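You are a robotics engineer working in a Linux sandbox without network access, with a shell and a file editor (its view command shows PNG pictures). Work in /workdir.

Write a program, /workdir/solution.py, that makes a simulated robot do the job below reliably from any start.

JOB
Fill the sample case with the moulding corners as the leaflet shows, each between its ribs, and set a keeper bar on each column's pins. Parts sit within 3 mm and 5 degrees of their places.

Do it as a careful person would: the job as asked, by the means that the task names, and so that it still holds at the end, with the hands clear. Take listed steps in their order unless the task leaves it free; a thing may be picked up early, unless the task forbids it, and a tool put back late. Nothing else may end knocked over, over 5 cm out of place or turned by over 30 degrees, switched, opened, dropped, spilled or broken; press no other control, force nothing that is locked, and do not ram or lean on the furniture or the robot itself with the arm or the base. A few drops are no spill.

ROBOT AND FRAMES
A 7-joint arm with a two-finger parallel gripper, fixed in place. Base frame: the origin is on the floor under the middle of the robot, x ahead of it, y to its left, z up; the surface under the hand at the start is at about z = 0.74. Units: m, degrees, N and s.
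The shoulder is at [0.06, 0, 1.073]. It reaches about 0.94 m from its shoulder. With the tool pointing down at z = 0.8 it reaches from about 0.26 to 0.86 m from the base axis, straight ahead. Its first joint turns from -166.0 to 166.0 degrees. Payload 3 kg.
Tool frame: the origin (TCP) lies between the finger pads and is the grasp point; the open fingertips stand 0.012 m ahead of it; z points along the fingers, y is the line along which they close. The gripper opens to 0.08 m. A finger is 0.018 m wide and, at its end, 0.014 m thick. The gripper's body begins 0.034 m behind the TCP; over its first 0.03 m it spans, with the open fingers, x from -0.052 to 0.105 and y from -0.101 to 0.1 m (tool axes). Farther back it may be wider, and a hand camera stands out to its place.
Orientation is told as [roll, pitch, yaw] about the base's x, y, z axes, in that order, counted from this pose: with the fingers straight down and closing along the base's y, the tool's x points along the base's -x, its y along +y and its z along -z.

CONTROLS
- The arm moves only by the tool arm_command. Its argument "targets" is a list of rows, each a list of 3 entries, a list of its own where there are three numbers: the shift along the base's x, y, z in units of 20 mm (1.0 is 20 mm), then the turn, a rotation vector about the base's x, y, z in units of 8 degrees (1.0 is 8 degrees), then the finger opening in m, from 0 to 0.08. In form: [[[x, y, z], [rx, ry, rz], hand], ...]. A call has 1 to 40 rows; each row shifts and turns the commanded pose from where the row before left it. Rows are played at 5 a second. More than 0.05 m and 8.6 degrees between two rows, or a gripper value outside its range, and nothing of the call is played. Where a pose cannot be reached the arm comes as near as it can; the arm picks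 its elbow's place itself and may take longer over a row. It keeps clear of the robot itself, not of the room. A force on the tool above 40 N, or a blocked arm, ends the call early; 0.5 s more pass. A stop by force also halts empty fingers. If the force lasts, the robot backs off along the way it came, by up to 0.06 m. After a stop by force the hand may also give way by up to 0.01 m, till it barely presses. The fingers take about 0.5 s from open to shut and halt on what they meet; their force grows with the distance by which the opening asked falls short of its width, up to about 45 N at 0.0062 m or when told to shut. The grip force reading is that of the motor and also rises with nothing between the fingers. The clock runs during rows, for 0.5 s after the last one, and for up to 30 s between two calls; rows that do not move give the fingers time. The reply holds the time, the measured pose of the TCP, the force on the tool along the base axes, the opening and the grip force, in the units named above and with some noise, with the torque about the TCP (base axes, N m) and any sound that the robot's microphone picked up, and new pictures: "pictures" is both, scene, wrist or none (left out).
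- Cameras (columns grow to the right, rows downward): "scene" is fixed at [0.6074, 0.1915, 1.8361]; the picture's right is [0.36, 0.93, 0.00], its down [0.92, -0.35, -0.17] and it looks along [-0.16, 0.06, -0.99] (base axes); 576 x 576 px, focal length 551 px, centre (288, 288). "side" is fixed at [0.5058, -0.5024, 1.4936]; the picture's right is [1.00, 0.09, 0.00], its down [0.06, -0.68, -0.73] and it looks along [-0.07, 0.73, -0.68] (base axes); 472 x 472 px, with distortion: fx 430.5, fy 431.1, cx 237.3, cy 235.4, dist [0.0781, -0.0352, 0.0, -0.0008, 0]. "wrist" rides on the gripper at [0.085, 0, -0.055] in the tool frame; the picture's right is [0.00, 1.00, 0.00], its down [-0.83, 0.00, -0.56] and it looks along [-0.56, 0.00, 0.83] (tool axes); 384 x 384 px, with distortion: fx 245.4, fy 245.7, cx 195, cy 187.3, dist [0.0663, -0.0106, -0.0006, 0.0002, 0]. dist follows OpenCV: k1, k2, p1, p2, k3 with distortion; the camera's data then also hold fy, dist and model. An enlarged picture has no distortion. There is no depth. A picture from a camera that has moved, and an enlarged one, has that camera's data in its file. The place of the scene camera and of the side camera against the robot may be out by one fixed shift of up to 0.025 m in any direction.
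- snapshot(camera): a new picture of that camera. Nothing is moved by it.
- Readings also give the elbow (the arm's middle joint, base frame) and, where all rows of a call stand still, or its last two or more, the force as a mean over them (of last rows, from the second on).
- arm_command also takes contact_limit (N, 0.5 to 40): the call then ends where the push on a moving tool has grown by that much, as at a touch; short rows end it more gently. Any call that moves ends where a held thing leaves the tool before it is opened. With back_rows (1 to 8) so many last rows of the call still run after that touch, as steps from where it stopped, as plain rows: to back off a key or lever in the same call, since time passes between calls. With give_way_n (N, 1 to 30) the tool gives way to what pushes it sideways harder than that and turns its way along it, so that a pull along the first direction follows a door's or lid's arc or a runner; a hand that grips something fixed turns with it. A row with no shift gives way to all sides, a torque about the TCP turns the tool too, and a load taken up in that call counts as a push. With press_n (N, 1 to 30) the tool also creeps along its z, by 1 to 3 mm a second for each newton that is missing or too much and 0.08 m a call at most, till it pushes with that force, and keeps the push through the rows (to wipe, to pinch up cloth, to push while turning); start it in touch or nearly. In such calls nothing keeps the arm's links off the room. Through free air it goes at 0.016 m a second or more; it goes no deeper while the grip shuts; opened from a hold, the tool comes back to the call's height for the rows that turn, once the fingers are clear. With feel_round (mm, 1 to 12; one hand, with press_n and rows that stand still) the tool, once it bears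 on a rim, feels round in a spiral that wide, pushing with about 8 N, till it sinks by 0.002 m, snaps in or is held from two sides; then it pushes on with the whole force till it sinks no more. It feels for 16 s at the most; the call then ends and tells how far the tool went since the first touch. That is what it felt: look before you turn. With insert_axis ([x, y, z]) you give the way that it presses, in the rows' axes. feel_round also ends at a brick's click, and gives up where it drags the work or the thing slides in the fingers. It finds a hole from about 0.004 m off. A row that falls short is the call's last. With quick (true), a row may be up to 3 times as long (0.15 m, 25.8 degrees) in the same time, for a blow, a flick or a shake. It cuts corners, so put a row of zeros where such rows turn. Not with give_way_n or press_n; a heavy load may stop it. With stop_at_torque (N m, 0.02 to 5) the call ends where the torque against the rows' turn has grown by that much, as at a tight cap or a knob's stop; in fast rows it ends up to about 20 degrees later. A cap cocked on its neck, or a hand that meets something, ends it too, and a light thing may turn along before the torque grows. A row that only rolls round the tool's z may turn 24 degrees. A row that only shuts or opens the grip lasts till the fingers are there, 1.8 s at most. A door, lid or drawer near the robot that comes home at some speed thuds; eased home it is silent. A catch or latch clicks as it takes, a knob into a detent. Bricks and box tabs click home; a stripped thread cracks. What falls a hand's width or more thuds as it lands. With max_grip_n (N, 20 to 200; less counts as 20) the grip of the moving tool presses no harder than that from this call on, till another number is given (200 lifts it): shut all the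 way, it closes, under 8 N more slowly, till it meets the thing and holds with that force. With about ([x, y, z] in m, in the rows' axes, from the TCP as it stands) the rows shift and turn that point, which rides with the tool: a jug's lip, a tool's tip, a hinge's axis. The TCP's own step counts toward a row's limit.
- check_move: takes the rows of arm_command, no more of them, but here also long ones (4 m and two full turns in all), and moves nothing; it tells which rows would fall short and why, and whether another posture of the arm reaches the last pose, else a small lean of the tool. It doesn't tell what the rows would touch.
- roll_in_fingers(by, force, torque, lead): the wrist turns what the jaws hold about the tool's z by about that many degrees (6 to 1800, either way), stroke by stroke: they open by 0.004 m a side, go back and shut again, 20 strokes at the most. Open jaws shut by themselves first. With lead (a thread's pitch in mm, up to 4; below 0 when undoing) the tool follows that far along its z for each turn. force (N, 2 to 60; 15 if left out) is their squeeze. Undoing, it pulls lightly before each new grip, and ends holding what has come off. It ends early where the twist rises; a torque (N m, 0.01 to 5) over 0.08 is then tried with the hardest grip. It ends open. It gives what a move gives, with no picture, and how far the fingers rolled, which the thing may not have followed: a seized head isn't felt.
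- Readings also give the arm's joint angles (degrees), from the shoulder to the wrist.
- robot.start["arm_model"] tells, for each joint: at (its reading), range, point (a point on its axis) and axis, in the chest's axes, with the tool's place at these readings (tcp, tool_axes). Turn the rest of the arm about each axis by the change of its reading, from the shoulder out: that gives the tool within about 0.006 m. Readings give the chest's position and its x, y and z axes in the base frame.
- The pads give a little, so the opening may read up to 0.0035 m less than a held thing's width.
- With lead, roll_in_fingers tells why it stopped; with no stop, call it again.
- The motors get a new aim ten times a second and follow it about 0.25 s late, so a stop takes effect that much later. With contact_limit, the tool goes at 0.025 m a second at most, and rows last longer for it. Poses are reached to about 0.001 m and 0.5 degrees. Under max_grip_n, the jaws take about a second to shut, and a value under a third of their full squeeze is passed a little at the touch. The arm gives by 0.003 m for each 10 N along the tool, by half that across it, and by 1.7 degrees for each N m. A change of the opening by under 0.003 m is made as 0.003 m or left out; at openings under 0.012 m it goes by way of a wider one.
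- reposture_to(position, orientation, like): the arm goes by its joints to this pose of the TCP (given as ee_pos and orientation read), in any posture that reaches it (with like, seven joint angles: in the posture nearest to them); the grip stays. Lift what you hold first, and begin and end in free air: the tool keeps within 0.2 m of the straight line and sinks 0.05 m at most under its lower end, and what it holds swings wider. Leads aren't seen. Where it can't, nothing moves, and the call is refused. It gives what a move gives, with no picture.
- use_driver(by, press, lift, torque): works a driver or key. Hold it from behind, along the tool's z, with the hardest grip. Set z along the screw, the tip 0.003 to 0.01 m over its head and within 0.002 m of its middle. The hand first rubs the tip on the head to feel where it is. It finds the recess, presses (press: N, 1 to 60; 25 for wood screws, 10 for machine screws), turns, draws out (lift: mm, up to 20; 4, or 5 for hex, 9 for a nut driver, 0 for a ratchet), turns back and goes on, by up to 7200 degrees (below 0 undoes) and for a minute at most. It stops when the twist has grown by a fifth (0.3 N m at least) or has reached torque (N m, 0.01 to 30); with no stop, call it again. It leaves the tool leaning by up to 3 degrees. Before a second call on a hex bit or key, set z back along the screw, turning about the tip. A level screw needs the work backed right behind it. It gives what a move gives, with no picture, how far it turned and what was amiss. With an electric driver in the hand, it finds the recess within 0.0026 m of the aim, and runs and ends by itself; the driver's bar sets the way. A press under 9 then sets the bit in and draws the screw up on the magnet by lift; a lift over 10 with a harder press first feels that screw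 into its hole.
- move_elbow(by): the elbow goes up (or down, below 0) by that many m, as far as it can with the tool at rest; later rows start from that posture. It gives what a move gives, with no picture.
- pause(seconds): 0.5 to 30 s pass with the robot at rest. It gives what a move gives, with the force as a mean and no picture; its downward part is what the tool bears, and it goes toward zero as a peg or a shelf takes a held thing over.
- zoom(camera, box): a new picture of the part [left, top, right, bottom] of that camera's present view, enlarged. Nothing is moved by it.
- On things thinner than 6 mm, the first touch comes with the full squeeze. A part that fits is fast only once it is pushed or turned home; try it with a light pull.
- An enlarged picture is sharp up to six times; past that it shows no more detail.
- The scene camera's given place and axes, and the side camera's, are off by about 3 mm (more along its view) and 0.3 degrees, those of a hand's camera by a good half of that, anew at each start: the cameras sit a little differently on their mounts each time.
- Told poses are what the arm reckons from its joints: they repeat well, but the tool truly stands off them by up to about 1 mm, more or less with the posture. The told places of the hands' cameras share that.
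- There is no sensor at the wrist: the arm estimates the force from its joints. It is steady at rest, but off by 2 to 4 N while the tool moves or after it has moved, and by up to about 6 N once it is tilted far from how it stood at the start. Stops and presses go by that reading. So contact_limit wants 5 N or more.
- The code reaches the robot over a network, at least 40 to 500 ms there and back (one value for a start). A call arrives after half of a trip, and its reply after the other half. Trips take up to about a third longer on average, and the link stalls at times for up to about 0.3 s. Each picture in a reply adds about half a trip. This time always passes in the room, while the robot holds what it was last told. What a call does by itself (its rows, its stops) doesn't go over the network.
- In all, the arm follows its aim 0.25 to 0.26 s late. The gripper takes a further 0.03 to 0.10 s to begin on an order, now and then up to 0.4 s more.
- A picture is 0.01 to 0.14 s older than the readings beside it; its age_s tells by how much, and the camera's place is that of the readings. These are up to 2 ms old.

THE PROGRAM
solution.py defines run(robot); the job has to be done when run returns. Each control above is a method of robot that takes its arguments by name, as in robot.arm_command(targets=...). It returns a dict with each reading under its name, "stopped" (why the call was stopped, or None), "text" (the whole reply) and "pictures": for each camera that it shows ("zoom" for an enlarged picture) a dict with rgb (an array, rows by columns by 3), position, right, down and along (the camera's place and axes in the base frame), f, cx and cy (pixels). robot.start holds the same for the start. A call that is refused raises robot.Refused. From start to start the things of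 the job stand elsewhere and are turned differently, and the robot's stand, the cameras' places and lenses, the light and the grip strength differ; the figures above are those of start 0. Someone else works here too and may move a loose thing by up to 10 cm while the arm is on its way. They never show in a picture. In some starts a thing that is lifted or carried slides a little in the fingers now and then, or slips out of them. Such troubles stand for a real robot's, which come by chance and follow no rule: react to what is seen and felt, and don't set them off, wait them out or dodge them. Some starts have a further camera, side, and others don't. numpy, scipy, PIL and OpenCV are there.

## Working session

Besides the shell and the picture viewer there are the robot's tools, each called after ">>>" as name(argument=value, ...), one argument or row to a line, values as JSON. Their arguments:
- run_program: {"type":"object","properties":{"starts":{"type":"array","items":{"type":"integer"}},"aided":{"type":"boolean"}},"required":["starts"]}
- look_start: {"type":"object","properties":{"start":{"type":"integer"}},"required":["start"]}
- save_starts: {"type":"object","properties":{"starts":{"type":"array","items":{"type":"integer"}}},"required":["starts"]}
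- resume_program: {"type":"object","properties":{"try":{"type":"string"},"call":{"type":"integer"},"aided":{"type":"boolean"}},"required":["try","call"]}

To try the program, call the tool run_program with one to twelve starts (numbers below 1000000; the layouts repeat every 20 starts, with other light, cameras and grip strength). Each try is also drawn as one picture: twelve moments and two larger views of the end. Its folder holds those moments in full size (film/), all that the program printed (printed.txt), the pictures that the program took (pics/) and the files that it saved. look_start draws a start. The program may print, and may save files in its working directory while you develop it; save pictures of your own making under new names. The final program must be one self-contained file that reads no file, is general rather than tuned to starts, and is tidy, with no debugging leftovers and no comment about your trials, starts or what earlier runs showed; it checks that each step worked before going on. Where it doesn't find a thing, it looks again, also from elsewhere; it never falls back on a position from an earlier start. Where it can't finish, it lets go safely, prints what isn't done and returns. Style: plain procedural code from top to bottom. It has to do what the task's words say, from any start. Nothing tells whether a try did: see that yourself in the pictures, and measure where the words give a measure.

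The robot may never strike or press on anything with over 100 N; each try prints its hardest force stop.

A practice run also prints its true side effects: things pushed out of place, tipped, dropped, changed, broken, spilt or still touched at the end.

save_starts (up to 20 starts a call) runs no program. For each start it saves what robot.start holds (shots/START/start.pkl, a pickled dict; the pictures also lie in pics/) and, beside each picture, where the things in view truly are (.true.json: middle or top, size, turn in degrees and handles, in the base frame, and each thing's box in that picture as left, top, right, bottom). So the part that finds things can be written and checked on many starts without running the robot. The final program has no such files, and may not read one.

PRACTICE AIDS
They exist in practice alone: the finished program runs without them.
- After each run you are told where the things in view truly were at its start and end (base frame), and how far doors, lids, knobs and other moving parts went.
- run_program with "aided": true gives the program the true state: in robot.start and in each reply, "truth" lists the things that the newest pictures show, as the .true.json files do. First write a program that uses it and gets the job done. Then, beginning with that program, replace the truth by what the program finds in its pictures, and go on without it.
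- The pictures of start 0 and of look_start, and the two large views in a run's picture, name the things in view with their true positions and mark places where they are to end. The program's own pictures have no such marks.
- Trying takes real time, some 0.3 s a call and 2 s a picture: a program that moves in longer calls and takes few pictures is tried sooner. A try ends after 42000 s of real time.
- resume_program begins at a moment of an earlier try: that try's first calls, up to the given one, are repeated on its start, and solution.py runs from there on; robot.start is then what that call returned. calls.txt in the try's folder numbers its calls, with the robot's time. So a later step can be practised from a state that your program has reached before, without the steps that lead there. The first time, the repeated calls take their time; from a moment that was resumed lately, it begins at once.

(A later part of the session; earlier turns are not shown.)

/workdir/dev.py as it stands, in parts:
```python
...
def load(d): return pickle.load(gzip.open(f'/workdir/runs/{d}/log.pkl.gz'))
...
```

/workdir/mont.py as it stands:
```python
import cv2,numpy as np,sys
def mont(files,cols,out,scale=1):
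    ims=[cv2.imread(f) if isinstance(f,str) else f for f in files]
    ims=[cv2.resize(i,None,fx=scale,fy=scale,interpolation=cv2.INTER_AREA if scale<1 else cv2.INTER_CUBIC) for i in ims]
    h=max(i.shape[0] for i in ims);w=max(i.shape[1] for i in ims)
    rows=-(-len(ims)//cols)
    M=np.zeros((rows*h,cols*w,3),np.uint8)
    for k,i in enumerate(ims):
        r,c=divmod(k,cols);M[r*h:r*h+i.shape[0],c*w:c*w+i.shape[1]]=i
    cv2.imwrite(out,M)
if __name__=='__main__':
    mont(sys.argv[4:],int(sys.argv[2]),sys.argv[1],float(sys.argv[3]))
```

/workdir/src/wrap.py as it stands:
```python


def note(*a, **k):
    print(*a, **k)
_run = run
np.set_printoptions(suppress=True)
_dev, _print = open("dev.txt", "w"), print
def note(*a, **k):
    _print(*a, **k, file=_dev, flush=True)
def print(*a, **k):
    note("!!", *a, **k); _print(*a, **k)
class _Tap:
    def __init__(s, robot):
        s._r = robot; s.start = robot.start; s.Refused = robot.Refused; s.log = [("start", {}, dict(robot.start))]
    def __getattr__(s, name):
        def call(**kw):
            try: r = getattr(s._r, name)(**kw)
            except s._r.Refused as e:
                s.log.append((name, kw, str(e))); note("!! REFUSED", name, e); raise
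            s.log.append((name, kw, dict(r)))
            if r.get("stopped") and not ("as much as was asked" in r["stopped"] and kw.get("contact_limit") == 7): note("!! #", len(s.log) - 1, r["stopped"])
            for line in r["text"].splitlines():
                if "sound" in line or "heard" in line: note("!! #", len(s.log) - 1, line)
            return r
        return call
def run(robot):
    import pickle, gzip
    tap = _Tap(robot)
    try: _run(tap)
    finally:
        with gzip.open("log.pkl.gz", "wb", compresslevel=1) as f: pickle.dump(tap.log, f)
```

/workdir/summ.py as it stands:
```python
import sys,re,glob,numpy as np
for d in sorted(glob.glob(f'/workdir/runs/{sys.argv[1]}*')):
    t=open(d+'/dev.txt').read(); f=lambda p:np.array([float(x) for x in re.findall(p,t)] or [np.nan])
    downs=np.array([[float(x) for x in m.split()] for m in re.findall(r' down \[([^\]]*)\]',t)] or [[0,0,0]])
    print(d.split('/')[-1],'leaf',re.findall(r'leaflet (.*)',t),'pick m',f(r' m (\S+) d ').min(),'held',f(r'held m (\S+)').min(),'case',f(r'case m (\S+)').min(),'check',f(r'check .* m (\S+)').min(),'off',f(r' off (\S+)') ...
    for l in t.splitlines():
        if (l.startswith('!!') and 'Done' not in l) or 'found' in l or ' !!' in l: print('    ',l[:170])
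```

```bash
cd /workdir && sed -i 's/(\\S+)/(-?[0-9.]+)/g' summ.py && sed -i "s/or ' !!' in l/or '!!' in l[2:]/; s/l\[:170\]/l[:l.find('!!')+100]/" summ.py && python summ.py 009 | cut -c1-200 | awk '!s[$0]++'; grep -n -B8 -A8 "slipped" runs/009_start13/dev.txt | cut -c1-250
```

```text
009_start1 leaf ['0.26 True'] pick m 0.54 held 0.48 case 0.41 check 0.44 off 1.9 steer 0.8 descents 19 blocked 0 
     !! # 28 stopped in row 8: the force on the tool changed by as much as was asked; the commanded pose 
     !! flat black corner: the fingers met something on the way down
        found [-40.7 239.7  -8.3] yaw 134.6 tilt 0.6 0.64
009_start13 leaf ['0.36 True'] pick m 0.58 held 0.55 case 0.53 check 0.52 off 2.7 steer 0.7 descents 11 blocked 0 
        case m 0.72 [ 0.1 -0.6  0.1] [0.  0.  0.1] steer 0.7!! # 96 stopped in row 8: the force on the tool passed its limit at 46 N (the readings are from afte
     !! # 164 stopped in row 6: the held thing left the tool; the commanded pose is now the measured one
     !! round white corner: it slipped out of the fingers
        found [-140.8 -337.1   -9.5] yaw -37.2 tilt 0.7 0.8
     !! stepped gold corner: the fingers met something on the way down
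        found [ -10.7 -327.1   -9.8] yaw 135.1 tilt 0.2 0.73
        found [ -10.6 -327.1   -9.7] yaw 135.1 tilt 0.2 0.73
        found [ -10.6 -327.2   -9.6] yaw 135.0 tilt 0.1 0.72
        found [ -10.4 -327.2  -10. ] yaw 135.0 tilt 0.2 0.72
        found [ -10.7 -327.1   -9.6] yaw 135.1 tilt 0.0 0.73
        found [ -10.5 -327.2   -9.5] yaw 135.1 tilt 0.2 0.74
        found [ -10.5 -327.1   -9.9] yaw 135.1 tilt 0.2 0.73
        found [ -10.7 -327.    -9.5] yaw 135.1 tilt 0.6 0.73
        found [ -10.7 -327.    -9.8] yaw 135.1 tilt 0.4 0.73
     !! Stopped: the stepped gold corner could not be seated. Not in place: stepped gold corner, stepped 
009_start14 leaf ['0.4 True'] pick m 0.58 held 0.5 case 0.48 check 0.43 off 1.6 steer 2.6 descents 18 blocked 0 
009_start8 leaf ['0.32 True'] pick m 0.59 held 0.4 case 0.44 check 0.39 off 4.5 steer 1.1 descents 18 blocked 0 
     !! stepped gold corner: the jaws closed to 0 mm
        found [ -69.7 -263.9  -10.9] yaw 131.9 tilt 1.2 0.6
     !! flat brown corner: it is no longer where it was
        found [-68.8  98.7  -0.4] yaw 134.6 tilt 0.4 0.5
44-   check round black corner m 0.58 off 0.4 [0.1 0.3 0. ] [-0.  -0.   0.1]
45-round gold corner [ -8.6 328.3 -10.2] yaw 135.0 tilt 0.2 m 0.84 d 0.8 grip [42.  9. 18.] 0.0 0.0 0.036
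46-   w 16.9 held m 0.76 [-0.3 -0.5  0.2] [ 0.1 -0.  -0.1]
47-   w 16.9 held m 0.80 [-0.   0.   0.1] [-0.   0.1  0. ]
48-   case m 0.55 [ 0.6 -0.5  0. ] [-0.   0.   0.2] steer 0.2 down [-0.4  0.3  0.2] [ 0.1  0.  -0.1]
49-   check round gold corner m 0.72 off 0.6 [ 0.4 -0.5  0.1] [-0.  -0.   0.2]
50-round white corner [-147.3 -327.1   -9.4] yaw -45.0 tilt 0.2 m 0.83 d 1.2 grip [42.  9. 18.] 0.0 5.0 0.036
51-!! # 164 stopped in row 6: the held thing left the tool; the commanded pose is now the measured one
52:!! round white corner: it slipped out of the fingers
53-   found [-140.8 -337.1   -9.5] yaw -37.2 tilt 0.7 0.8
54-round white corner [-141.3 -337.1   -9.6] yaw -37.2 tilt 0.5 m 0.85 d 0.5 grip [42.  9. 18.] 0.0 5.0 0.032
55-   w 17.1 held m 0.63 [ 0.3 -0.2 -0. ] [-0.  -0.   0.1]
56-   w 17.1 held m 0.75 [ 0.1 -0.1 -0.1] [-0.1  0.   0.1]
57-   case m 0.53 [ 0.7 -0.9  0.4] [0.  0.  0.1] steer 0.4 down [ 0.4 -0.3  0.6] [ 0.1  0.  -0. ]
58-   check round white corner m 0.65 off 1.3 [ 0.9 -0.9  0.5] [0.  0.  0.2]
59-stepped white corner [ 71.3 328.8  -9.4] yaw 135.2 tilt 0.4 m 0.66 d 1.5 grip [42. 11. 18.] 0.0 0.0 0.04
60-   w 21.1 held m 0.61 [-0.3 -0.3  0.1] [-0.   0.2  0.3]
```

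```bash
cd /workdir && cat >> dev.py <<'EOF'
def calls(L,a,b):
    for i in range(a,min(b,len(L))):
        n,k,r=L[i]
        if n=='arm_command': print(i,len(k['targets']),k.get('contact_limit',''),r['time'],r['ee_pos'],r['orientation'],'F',r['force'],'w',r['gripper_width'],'J',np.int32(np.round(r['joint angles'])),(r['text'].split(']]')[-1].strip()[:260]))
EOF
python - <<'EOF'
from dev import *
L=load('009_start13')
calls(L,90,100); print(); calls(L,172,184); print(); calls(L,184,204)
EOF
```

```text
90 17  151.7 [0.3347, 0.1237, 0.8245] [0.0, -0.1, 135.0] F [-1.3, 0.8, -1.2] w 0.0133 J [  19   -4    6  173    2   11 -112] 
92 6 8 154.2 [0.3344, 0.1234, 0.7926] [0.0, -0.1, 135.0] F [-0.6, -1.0, -0.5] w 0.0133 J [  20    6    3  172   -5    3 -107] 
94 2  155.6 [0.3346, 0.1235, 0.7897] [0.2, 0.4, 135.0] F [-0.7, -0.2, -1.5] w 0.0133 J [  23    6   -1  172   -8    2 -104] 
95 2  156.6 [0.3338, 0.1244, 0.7876] [0.2, 0.4, 135.0] F [-0.9, -0.5, -1.0] w 0.0133 J [  24    7   -2  171   -9    2 -104] 
96 9 7 158.7 [0.3336, 0.124, 0.7802] [0.2, 0.4, 135.0] F [-0.4, -0.5, -1.7] w 0.0133 J [  25    9   -3  171   -9    0 -104] stops so far: 1, the hardest at 46 N
stopped in row 8: the force on the tool passed its limit at 46 N (the readings are from after the stop); the commanded pose is now the measured one
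97 1  159.6 [0.3335, 0.1241, 0.78] [0.3, 0.4, 135.0] F [-0.4, -0.3, -1.8] w 0.0203 J [  25    9   -3  171   -9    0 -104] stops so far: 1, the hardest at 46 N
98 6  161.4 [0.3337, 0.124, 0.8412] [0.3, 0.4, 135.0] F [-0.1, 0.1, -1.6] w 0.0203 J [  22   -9    3  174    0   15 -110] stops so far: 1, the hardest at 46 N

172 19  285.8 [0.3369, -0.3561, 0.8426] [0.0, -4.3, -37.1] F [-0.3, 0.7, -0.3] w 0.0322 J [-68  10  14 149  -4  17 -13] stops so far: 1, the hardest at 46 N
174 9 8 289.7 [0.3361, -0.3563, 0.7705] [0.0, -4.3, -37.0] F [-1.3, 0.7, -0.8] w 0.0322 J [-62  23   7 147 -11   7  -8] stops so far: 1, the hardest at 46 N
175 1  290.7 [0.3358, -0.3563, 0.7704] [-0.2, -4.6, -37.0] F [-1.1, 0.6, -1.1] w 0.0171 J [-61  23   6 147 -11   6  -8] stops so far: 1, the hardest at 46 N
176 29  297.1 [0.3337, 0.0213, 0.8246] [0.0, -5.0, 135.4] F [-1.2, -0.9, -1.3] w 0.0171 J [ -43  -10   57  173   42   20 -162] stops so far: 1, the hardest at 46 N
178 6 8 300.5 [0.3332, 0.0221, 0.7933] [-0.1, -5.0, 135.4] F [-0.6, 0.0, -0.4] w 0.0171 J [ -84  -22  108  167   75   27 -185] stops so far: 1, the hardest at 46 N
180 2  301.8 [0.3324, 0.0234, 0.7894] [-0.1, -5.0, 135.4] F [-0.8, -0.3, -0.5] w 0.0171 J [ -86  -23  110  167   77   27 -186] stops so far: 1, the hardest at 46 N
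181 2  302.8 [0.3324, 0.0234, 0.7883] [-0.1, -5.0, 135.4] F [-0.9, -0.4, -0.2] w 0.0171 J [ -87  -23  111  167   78   27 -186] stops so far: 1, the hardest at 46 N
182 9 7 305.0 [0.3325, 0.0242, 0.7811] [0.0, -5.0, 135.4] F [-1.2, 0.0, 0.6] w 0.0171 J [ -90  -25  115  166   81   28 -189] stops so far: 1, the hardest at 46 N
stopped in row 8: the force on the tool changed by as much as was asked; the commanded pose now lies on the row's line, as far along as the tool got
183 1  306.3 [0.3327, 0.0236, 0.7811] [0.0, -5.0, 135.4] F [-1.0, -0.2, -0.6] w 0.0241 J [ -90  -25  114  166   81   28 -189] stops so far: 1, the hardest at 46 N

184 6  308.1 [0.3323, 0.0235, 0.8419] [0.0, -5.0, 135.4] F [0.7, 0.2, -2.5] w 0.0241 J [ -54  -30   76  171   63   38 -175] stops so far: 1, the hardest at 46 N
186 12  311.5 [0.4694, 0.3499, 0.8418] [-0.5, -0.9, 135.3] F [-0.6, 0.2, -1.5] w 0.04 J [ -75  -45  116  125   60   49 -134] stops so far: 1, the hardest at 46 N
188 9 8 315.5 [0.4707, 0.3494, 0.771] [0.1, -0.3, 135.4] F [-1.0, 0.1, 0.2] w 0.04 J [ -82  -52  125  122   67   45 -137] stops so far: 1, the hardest at 46 N
189 2  316.5 [0.4703, 0.3504, 0.771] [0.1, -0.3, 135.4] F [-1.0, -0.3, -0.3] w 0.04 J [ -82  -52  125  122   67   45 -137] stops so far: 1, the hardest at 46 N
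190 1  317.4 [0.4703, 0.3504, 0.771] [0.1, -0.3, 135.4] F [-1.1, -0.3, -0.3] w 0.0211 J [ -82  -52  126  122   67   45 -137] stops so far: 1, the hardest at 46 N
191 22  322.4 [0.5236, -0.0783, 0.8244] [0.2, 0.0, 135.0] F [-0.4, 1.1, -1.3] w 0.0211 J [-116  -43  113  137   64   44 -188] stops so far: 1, the hardest at 46 N
193 6 8 325.1 [0.5241, -0.0784, 0.7926] [0.1, -0.4, 135.5] F [-0.6, 0.0, 0.0] w 0.0211 J [-121  -46  119  136   69   42 -191] stops so far: 1, the hardest at 46 N
195 2  326.6 [0.5241, -0.0781, 0.7899] [0.0, -0.4, 135.5] F [-0.4, 0.3, -0.2] w 0.0211 J [-122  -46  119  136   69   42 -191] stops so far: 1, the hardest at 46 N
196 2  327.6 [0.5244, -0.0784, 0.7876] [0.0, -0.4, 135.5] F [-0.7, 0.2, -0.3] w 0.0211 J [-122  -46  120  135   70   42 -191] stops so far: 1, the hardest at 46 N
197 8 7 329.9 [0.5244, -0.0789, 0.7808] [0.1, -0.4, 135.5] F [-0.5, 0.5, -0.3] w 0.0211 J [-123  -47  121  135   70   42 -192] stops so far: 1, the hardest at 46 N
stopped in row 8: the force on the tool changed by as much as was asked; the commanded pose now lies on the row's line, as far along as the tool got
198 1  330.9 [0.5244, -0.0789, 0.7808] [0.1, -0.4, 135.5] F [-0.5, 0.4, -0.2] w 0.0281 J [-123  -47  121  135   70   42 -192] stops so far: 1, the hardest at 46 N
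199 6  332.6 [0.5245, -0.079, 0.8417] [0.1, -0.4, 135.5] F [-0.6, -0.5, -2.3] w 0.0281 J [-114  -41  110  138   61   46 -186] stops so far: 1, the hardest at 46 N
201 9  335.6 [0.3893, -0.3068, 0.8428] [-0.2, 0.1, 135.6] F [-0.7, 0.9, -1.4] w 0.0402 J [-156  -23  119  144   43   31 -209] stops so far: 1, the hardest at 46 N
203 9 8 337.4 [0.39, -0.305, 0.8217] [0.3, -0.1, 135.1] F [-0.5, 1.2, -0.7] w 0.0402 J [-164  -24  128  144   43   28 -208] stops so far: 1, the hardest at 46 N
```

```bash
cd /workdir && ls && cat build.sh && wc -l src/* && cat src/1_head.py src/3_motion.py
```

```text
base.py
build.sh
cal.pkl
dev.py
fitcase.py
fitparts.py
geo.py
lib0.py
mont.py
pics
rec.pkl
replay.py
runs
shots
showlog.py
solution.py
src
start0
summ.py
t.py
t2.py
t3.py
v
#!/bin/bash
cd /workdir
if [ "$1" = final ]; then cat src/[1-9]_*.py | grep -v '#DEV$' > solution.py; else cat src/[1-9]_*.py src/wrap.py > solution.py; fi
python -c "import ast;ast.parse(open('solution.py').read())"; wc -l solution.py
  209 src/1_head.py
  265 src/2_vision.py
   92 src/3_motion.py
  135 src/4_finding.py
   70 src/5_grasp.py
  195 src/6_job.py
   12 src/collect.py
   31 src/wrap.py
 1009 total
"""Fill the sample case with the moulding corners as the leaflet shows, then set the keeper bars.

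Poses are 4 x 4 matrices and lengths are in metres.
Case frame: middle of the felt, x the way the ribs point, y to the left, z up.
Corner frame: underside of the outer point, x and y along the two legs, z up.
Bar frame: middle of the underside, x along the bar, z up.
"""
from itertools import combinations, product
from types import SimpleNamespace

import cv2
import numpy as np
from numpy.linalg import inv, norm
from scipy.optimize import least_squares, linear_sum_assignment
from scipy.spatial import cKDTree
from scipy.spatial.transform import Rotation

PROFILES = ("flat", "round", "stepped")  # the case's columns, left to right
WIDTH = {"flat": 0.014, "round": 0.018, "stepped": 0.022, "bar": 0.013}
LEG = 0.062
ROWS = 5
COLUMN_PITCH, ROW_PITCH, FIRST_ROW = 0.100, 0.048, 0.124
RIB_OFFSET = 0.00235  # from a seated corner's side to the middle of the rib
PIN_X, POST_TOP, PIN_TOP = 0.143, 0.018, 0.031
BAR_HALF, BAR_HEIGHT, HOLE_RADIUS = 0.152, 0.010, 0.0035
MAT_Z = -0.010  # the case stands on the mat
EDGE_STEP = 0.002  # between the points along a model's edges
CELL = 0.002  # of the plans in which things are looked for
SQUARE = np.array([(1, 1, 0), (-1, 1, 0), (-1, -1, 0), (1, -1, 0)])

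# Colours as multiples of the brightness round about, white-balanced on the felt.
PALETTE = {"black": (0.5, 0.48, 0.46), "white": (1.9, 1.82, 1.71), "gold": (1.75, 1.33, 0.39),
           "red": (1.6, 0.54, 0.5), "brown": (0.82, 0.57, 0.44),
           "wood": (1.5, 1.2, 0.78), "mat": (1, 1.05, 0.9), "felt": (1, 1, 1)}
COLOURS = list(PALETTE)

LEVELS = (MAT_Z - 0.003, 0.003, 0.017)  # where a thing may lie: mat or table, felt or ribs, other things
LYING, TUMBLED = (5, 5, 1, 1, 1, 5), (5, 5, 8, 10, 10, 6)  # how far a rough pose may be off, mm and degrees
GOOD_MATCH, FAIR_MATCH = 0.4, 0.3  # of edges, to find a thing and to follow it

TOOL_DOWN = np.diag([-1.0, 1.0, -1.0, 1.0])
OPEN = 0.08
TRAVEL = 0.080  # height of the empty hand over the felt
LENS, GAZE = np.array([0.085, 0.0, -0.055]), np.array([-0.56, 0.0, 0.83])  # hand camera, tool frame
HAND_BOXES = np.array([[(-0.052, -0.101, -0.1), (0.052, 0.101, -0.034)],  # the gripper's body
                       [(0.052, -0.05, -0.1), (0.105, 0.05, -0.040)]])  # the camera
HAND_POINTS = np.array([point for box in HAND_BOXES for point in product(*np.linspace(*box, 4).T)])


class Setback(Exception):
    """A step has not worked and can be tried again."""


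class Unfinished(Exception):
    """The job cannot go on."""


# ---------------------------------------------------------------- poses

def pose(position=(0, 0, 0), yaw=0.0, pitch=0.0, roll=0.0):
    matrix = np.eye(4)
    matrix[:3, :3] = Rotation.from_euler("xyz", [roll, pitch, yaw], degrees=True).as_matrix()
    matrix[:3, 3] = position
    return matrix


def nudge(twist):
    """The pose for a shift (three numbers) and a rotation vector (three more)."""
    matrix = np.eye(4)
    matrix[:3, :3] = Rotation.from_rotvec(twist[3:]).as_matrix()
    matrix[:3, 3] = twist[:3]
    return matrix


def apply(matrix, points):
    return np.asarray(points) @ matrix[:3, :3].T + matrix[:3, 3]


def raised(matrix, by):
    return pose((0, 0, by)) @ matrix


def heading(matrix):
    return np.degrees(np.arctan2(matrix[1, 0], matrix[0, 0]))


def tilt(matrix):
    return np.degrees(np.arccos(np.clip(matrix[2, 2], -1, 1)))


def angle_between(a, b):
    return np.degrees(Rotation.from_matrix(a[:3, :3].T @ b[:3, :3]).magnitude())


# ---------------------------------------------------------------- shapes

def skin(rings):
    """The outward-facing triangles of a surface through a row of closed rings."""
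    rings = np.asarray(rings, float)
    a, b = rings[:-1], rings[1:]
    a2, b2 = np.roll(a, -1, 1), np.roll(b, -1, 1)
    faces = np.concatenate([np.stack([a, a2, b2], 2), np.stack([a, b2, b], 2)]).reshape(-1, 3, 3)
    faces = faces[norm(np.cross(faces[:, 1] - faces[:, 0], faces[:, 2] - faces[:, 0]), axis=1) > 1e-12]
    return faces if np.linalg.det(faces).sum() > 0 else faces[:, ::-1]


def mitred(section, length):
    """Two legs of this cross-section (inward, up), joined at a right angle."""
    core = [tuple(np.mean(section, 0))] * len(section)
    return skin([[(length, v, z) for v, z in core], [(length, v, z) for v, z in section],
                 [(v, v, z) for v, z in section],
                 [(v, length, z) for v, z in section], [(v, length, z) for v, z in core]])


def turned(section):
    """A round body from (radius, height) pairs."""
    angles = np.linspace(0, 2 * np.pi, 16, endpoint=False)
    return skin([[(r * np.cos(a), r * np.sin(a), z) for a in angles] for r, z in section])


def boxed(section):
    """A rectangular body from (half length, half width, height) triples."""
    return skin([[(x, y, z), (-x, y, z), (-x, -y, z), (x, -y, z)] for x, y, z in section])


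def shape_of(faces):
    """A mesh with points along its edges, each with the edge's direction and two face normals."""
    normals = np.cross(faces[:, 1] - faces[:, 0], faces[:, 2] - faces[:, 0])
    normals /= norm(normals, axis=1, keepdims=True)
    first_side, samples = {}, []
    for face, normal in zip(faces.round(7), normals):
        for a, b in zip(face, np.roll(face, -1, 0)):
            first_side[(*a, *b)] = normal
            other = first_side.get((*b, *a))
            if other is not None and normal @ other < 0.9995:
                count = max(1, round(norm(b - a) / EDGE_STEP))
                samples += [(a + (b - a) * (k + 0.5) / count, (b - a) / norm(b - a), normal, other)
                            for k in range(count)]
    points, directions, left, right = np.array(samples).transpose(1, 0, 2)
    return SimpleNamespace(faces=faces, points=points, directions=directions, left=left, right=right,
                           middle=points.mean(0))


def slot(column, row):
    return pose((FIRST_ROW - row * ROW_PITCH, (1 - column) * COLUMN_PITCH, 0), 135)


def ribs():
    """Each rib's slot, its distance inward from the corner's outer side, and its length."""
    for (column, profile), row in product(enumerate(PROFILES), range(ROWS)):
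        yield slot(column, row), -RIB_OFFSET, 0.030
        yield slot(column, row), WIDTH[profile] + RIB_OFFSET, 0.045


def build_shapes():
    tops = {"flat": [(0.014, 0.0157), (0, 0.0157)],
            "round": [(0.009 + 0.009 * np.cos(a), 0.0105 + 0.0065 * np.sin(a)) for a in np.linspace(0, np.pi, 9)],
            "stepped": [(0.022, 0.0104), (0.015, 0.0104), (0.015, 0.0137), (0.008, 0.0137), (0.008, 0.017),
                        (0, 0.017)]}
    shapes = {}
    for profile, top in tops.items():
        w = WIDTH[profile]
        rebate = [(0, 0), (w - 0.004, 0), (w - 0.004, 0.003), (w, 0.003)]
        shapes[profile] = shape_of(mitred(rebate + top, LEG))

    x, y = BAR_HALF, WIDTH["bar"] / 2
    hole_rim = turned([(HOLE_RADIUS, BAR_HEIGHT - 1e-4), (HOLE_RADIUS, BAR_HEIGHT + 1e-5), (0, BAR_HEIGHT + 1e-5)])
    bar = [boxed([(0, 0, 0), (x, y, 0), (x, y, BAR_HEIGHT), (0, 0, BAR_HEIGHT)])]
    shapes["bar"] = shape_of(np.concatenate(bar + [hole_rim + (end, 0, 0) for end in (PIN_X, -PIN_X)]))

    case = [boxed([(0, 0, MAT_Z), (0.162, 0.158, MAT_Z), (0.162, 0.158, 0.008), (0.156, 0.152, 0.008),
                   (0.156, 0.152, 0), (0, 0, 0)])]
    roof = [(-0.0015, 0), (0.0015, 0), (0.0015, 0.0048), (0, 0.006), (-0.0015, 0.0048)]
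    case += [apply(at, mitred([(inward + v, z) for v, z in roof], length)) for at, inward, length in ribs()]
    pin = turned([(0, 0), (0.006, 0), (0.006, POST_TOP), (0.0025, POST_TOP), (0.0025, PIN_TOP - 0.0016),
                  (0.0014, PIN_TOP), (0, PIN_TOP)])
    case += [pin + (end, side * COLUMN_PITCH, 0) for end, side in product((PIN_X, -PIN_X), (1, 0, -1))]
    shapes["case"] = shape_of(np.concatenate(case))
    return shapes


SHAPES = build_shapes()


def footprint(kind):
    w = WIDTH[kind]
    if kind == "bar":
        return SQUARE * (BAR_HALF, w / 2, 0)
    return np.array([(0, 0, 0), (LEG, 0, 0), (LEG, w, 0), (w, w, 0), (w, LEG, 0), (0, LEG, 0)])


def middle_of(kind, at):
    return apply(at, footprint(kind).mean(0))


def mismatch(kind, a, b):
    """The most that any corner of the outline differs between two poses."""
    return norm(apply(a, footprint(kind)) - apply(b, footprint(kind)), axis=1).max()


def finger_faces(opening):
    """A generous hull round both fingers, in the tool frame."""
    section = [(0, 0.007, 0.007, 0.0135), (0.0105, -0.001, 0.0155, 0.0135), (0.012, -0.001, 0.018, -0.007),
               (0.014, 0.002, 0.032, -0.045), (0, 0.007, 0.007, -0.045)]
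    return np.concatenate([skin([[(end * x, side * (opening / 2 + y), z)
                                  for end, y in ((1, inner), (-1, inner), (-1, outer), (1, outer))]
                                 for x, inner, outer, z in section]) for side in (1, -1)])


# ---------------------------------------------------------------- moving

def take_reading(job, reply):
    roll, pitch, yaw = reply["orientation"]
    job.tool = pose(reply["ee_pos"], yaw, pitch, roll) @ TOOL_DOWN
    job.width = reply["gripper_width"]


def wrist_turn(job, tool):
    """The tool's heading from the arm's, counted through the range of the last joint, and the arm's."""
    x, y, _ = tool[:3, 3] - job.shoulder
    bearing = np.degrees(np.arctan2(y, x))
    return (heading(tool @ TOOL_DOWN) - bearing + 135) % 360 - 135, bearing


def reachable(job, tool):
    """Whether the arm gets there without being stretched, folded up or at the end of its last joint."""
    local = apply(inv(tool), job.shoulder)
    span = np.hypot(norm(local[:2]) - norm(job.wrist[:2]), local[2] - job.wrist[2])
    return 0.19 < span < job.arm_length - 0.015 and -105 < wrist_turn(job, tool)[0] < 195


def straight_line(job, start, goal, step):
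    """The poses that lead from one to the other, the wrist turning the way that its range allows."""
    def coordinates(tool):
        roll, pitch, _ = Rotation.from_matrix((tool @ TOOL_DOWN)[:3, :3]).as_euler("xyz", degrees=True)
        return np.r_[tool[:3, 3], sum(wrist_turn(job, tool)), pitch, roll]

    a, b = coordinates(start), coordinates(goal)
    count = int(max(norm((b - a)[:3]) / step, norm((b - a)[3:]) / 7)) + 1
    return [pose(c[:3], *c[3:]) @ TOOL_DOWN for c in np.linspace(a, b, count + 1)[1:]]


def move(job, *goals, step=0.025, opening=None, **options):
    """Go through these poses in straight lines. Returns whether the hand got there."""
    job.opening = job.opening if opening is None else opening
    path = [job.aim]
    for goal in goals:
        path += straight_line(job, path[-1], goal, step)
    path.append(path[-1])
    rows = [[((b - a)[:3, 3] / 0.02).tolist(),
             (Rotation.from_matrix(b[:3, :3] @ a[:3, :3].T).as_rotvec(degrees=True) / 8).tolist(),
             float(job.opening)] for a, b in zip(path, path[1:])]
    for first in range(0, len(rows), 40):
        reply = job.robot.arm_command(targets=rows[first:first + 40], **options)
        take_reading(job, reply)
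        if reply["stopped"]:
            break
    error = inv(path[-1]) @ job.tool
    if reply["stopped"] or norm(error[:3, 3]) > 0.005:
        job.aim = job.tool
        return False
    # Rows count from the commanded pose, which is not told: take it as halfway between aim and reading.
    job.aim = path[-1] @ nudge(np.r_[error[:3, 3], Rotation.from_matrix(error[:3, :3]).as_rotvec()] / 2)
    return True


def at_height(job, tool, height):
    return raised(tool, job.case[2, 3] + height - tool[2, 3])


def rise(job, height=TRAVEL):
    if job.tool[2, 3] < job.case[2, 3] + height - 0.005:
        move(job, raised(job.aim, 0.005), at_height(job, job.aim, height), step=0.015)


def look(job):
    picture = job.robot.snapshot(camera="wrist")["pictures"]["wrist"]
    return view_of(picture, job.mount, apply(job.tool, finger_faces(job.width)))


def look_at(job, *sights):
    """Views with the empty hand; a sight is a point of the case frame, a distance, a yaw and a pitch."""
    rise(job)
    views = []
    for point, distance, yaw, pitch in sights:
        tools = [pose(apply(job.case, point), heading(job.case) + yaw, pitch + change)
                 @ TOOL_DOWN @ pose(-LENS - distance * GAZE) for change in sorted(range(-40, 25, 5), key=abs)]
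        tools = [tool for tool in tools if reachable(job, tool) and clear_of_backdrop(job, tool)]
        if tools and move(job, tools[0], step=0.04, opening=OPEN):
            views.append(look(job))
    return views


def clear_of_backdrop(job, tool):
    """Whether the hand keeps off the leaflet, which leans back behind the case, and the carton beside it."""
    x, y, z = apply(inv(job.case) @ tool, HAND_POINTS).T
    in_leaflet = (x > 0.2 + 0.55 * z) & (abs(y) < 0.26) & (z < 0.27)
    in_carton = (x > 0.19) & (y > 0.2) & (z < 0.034)
    return not (in_leaflet | in_carton).any()
```

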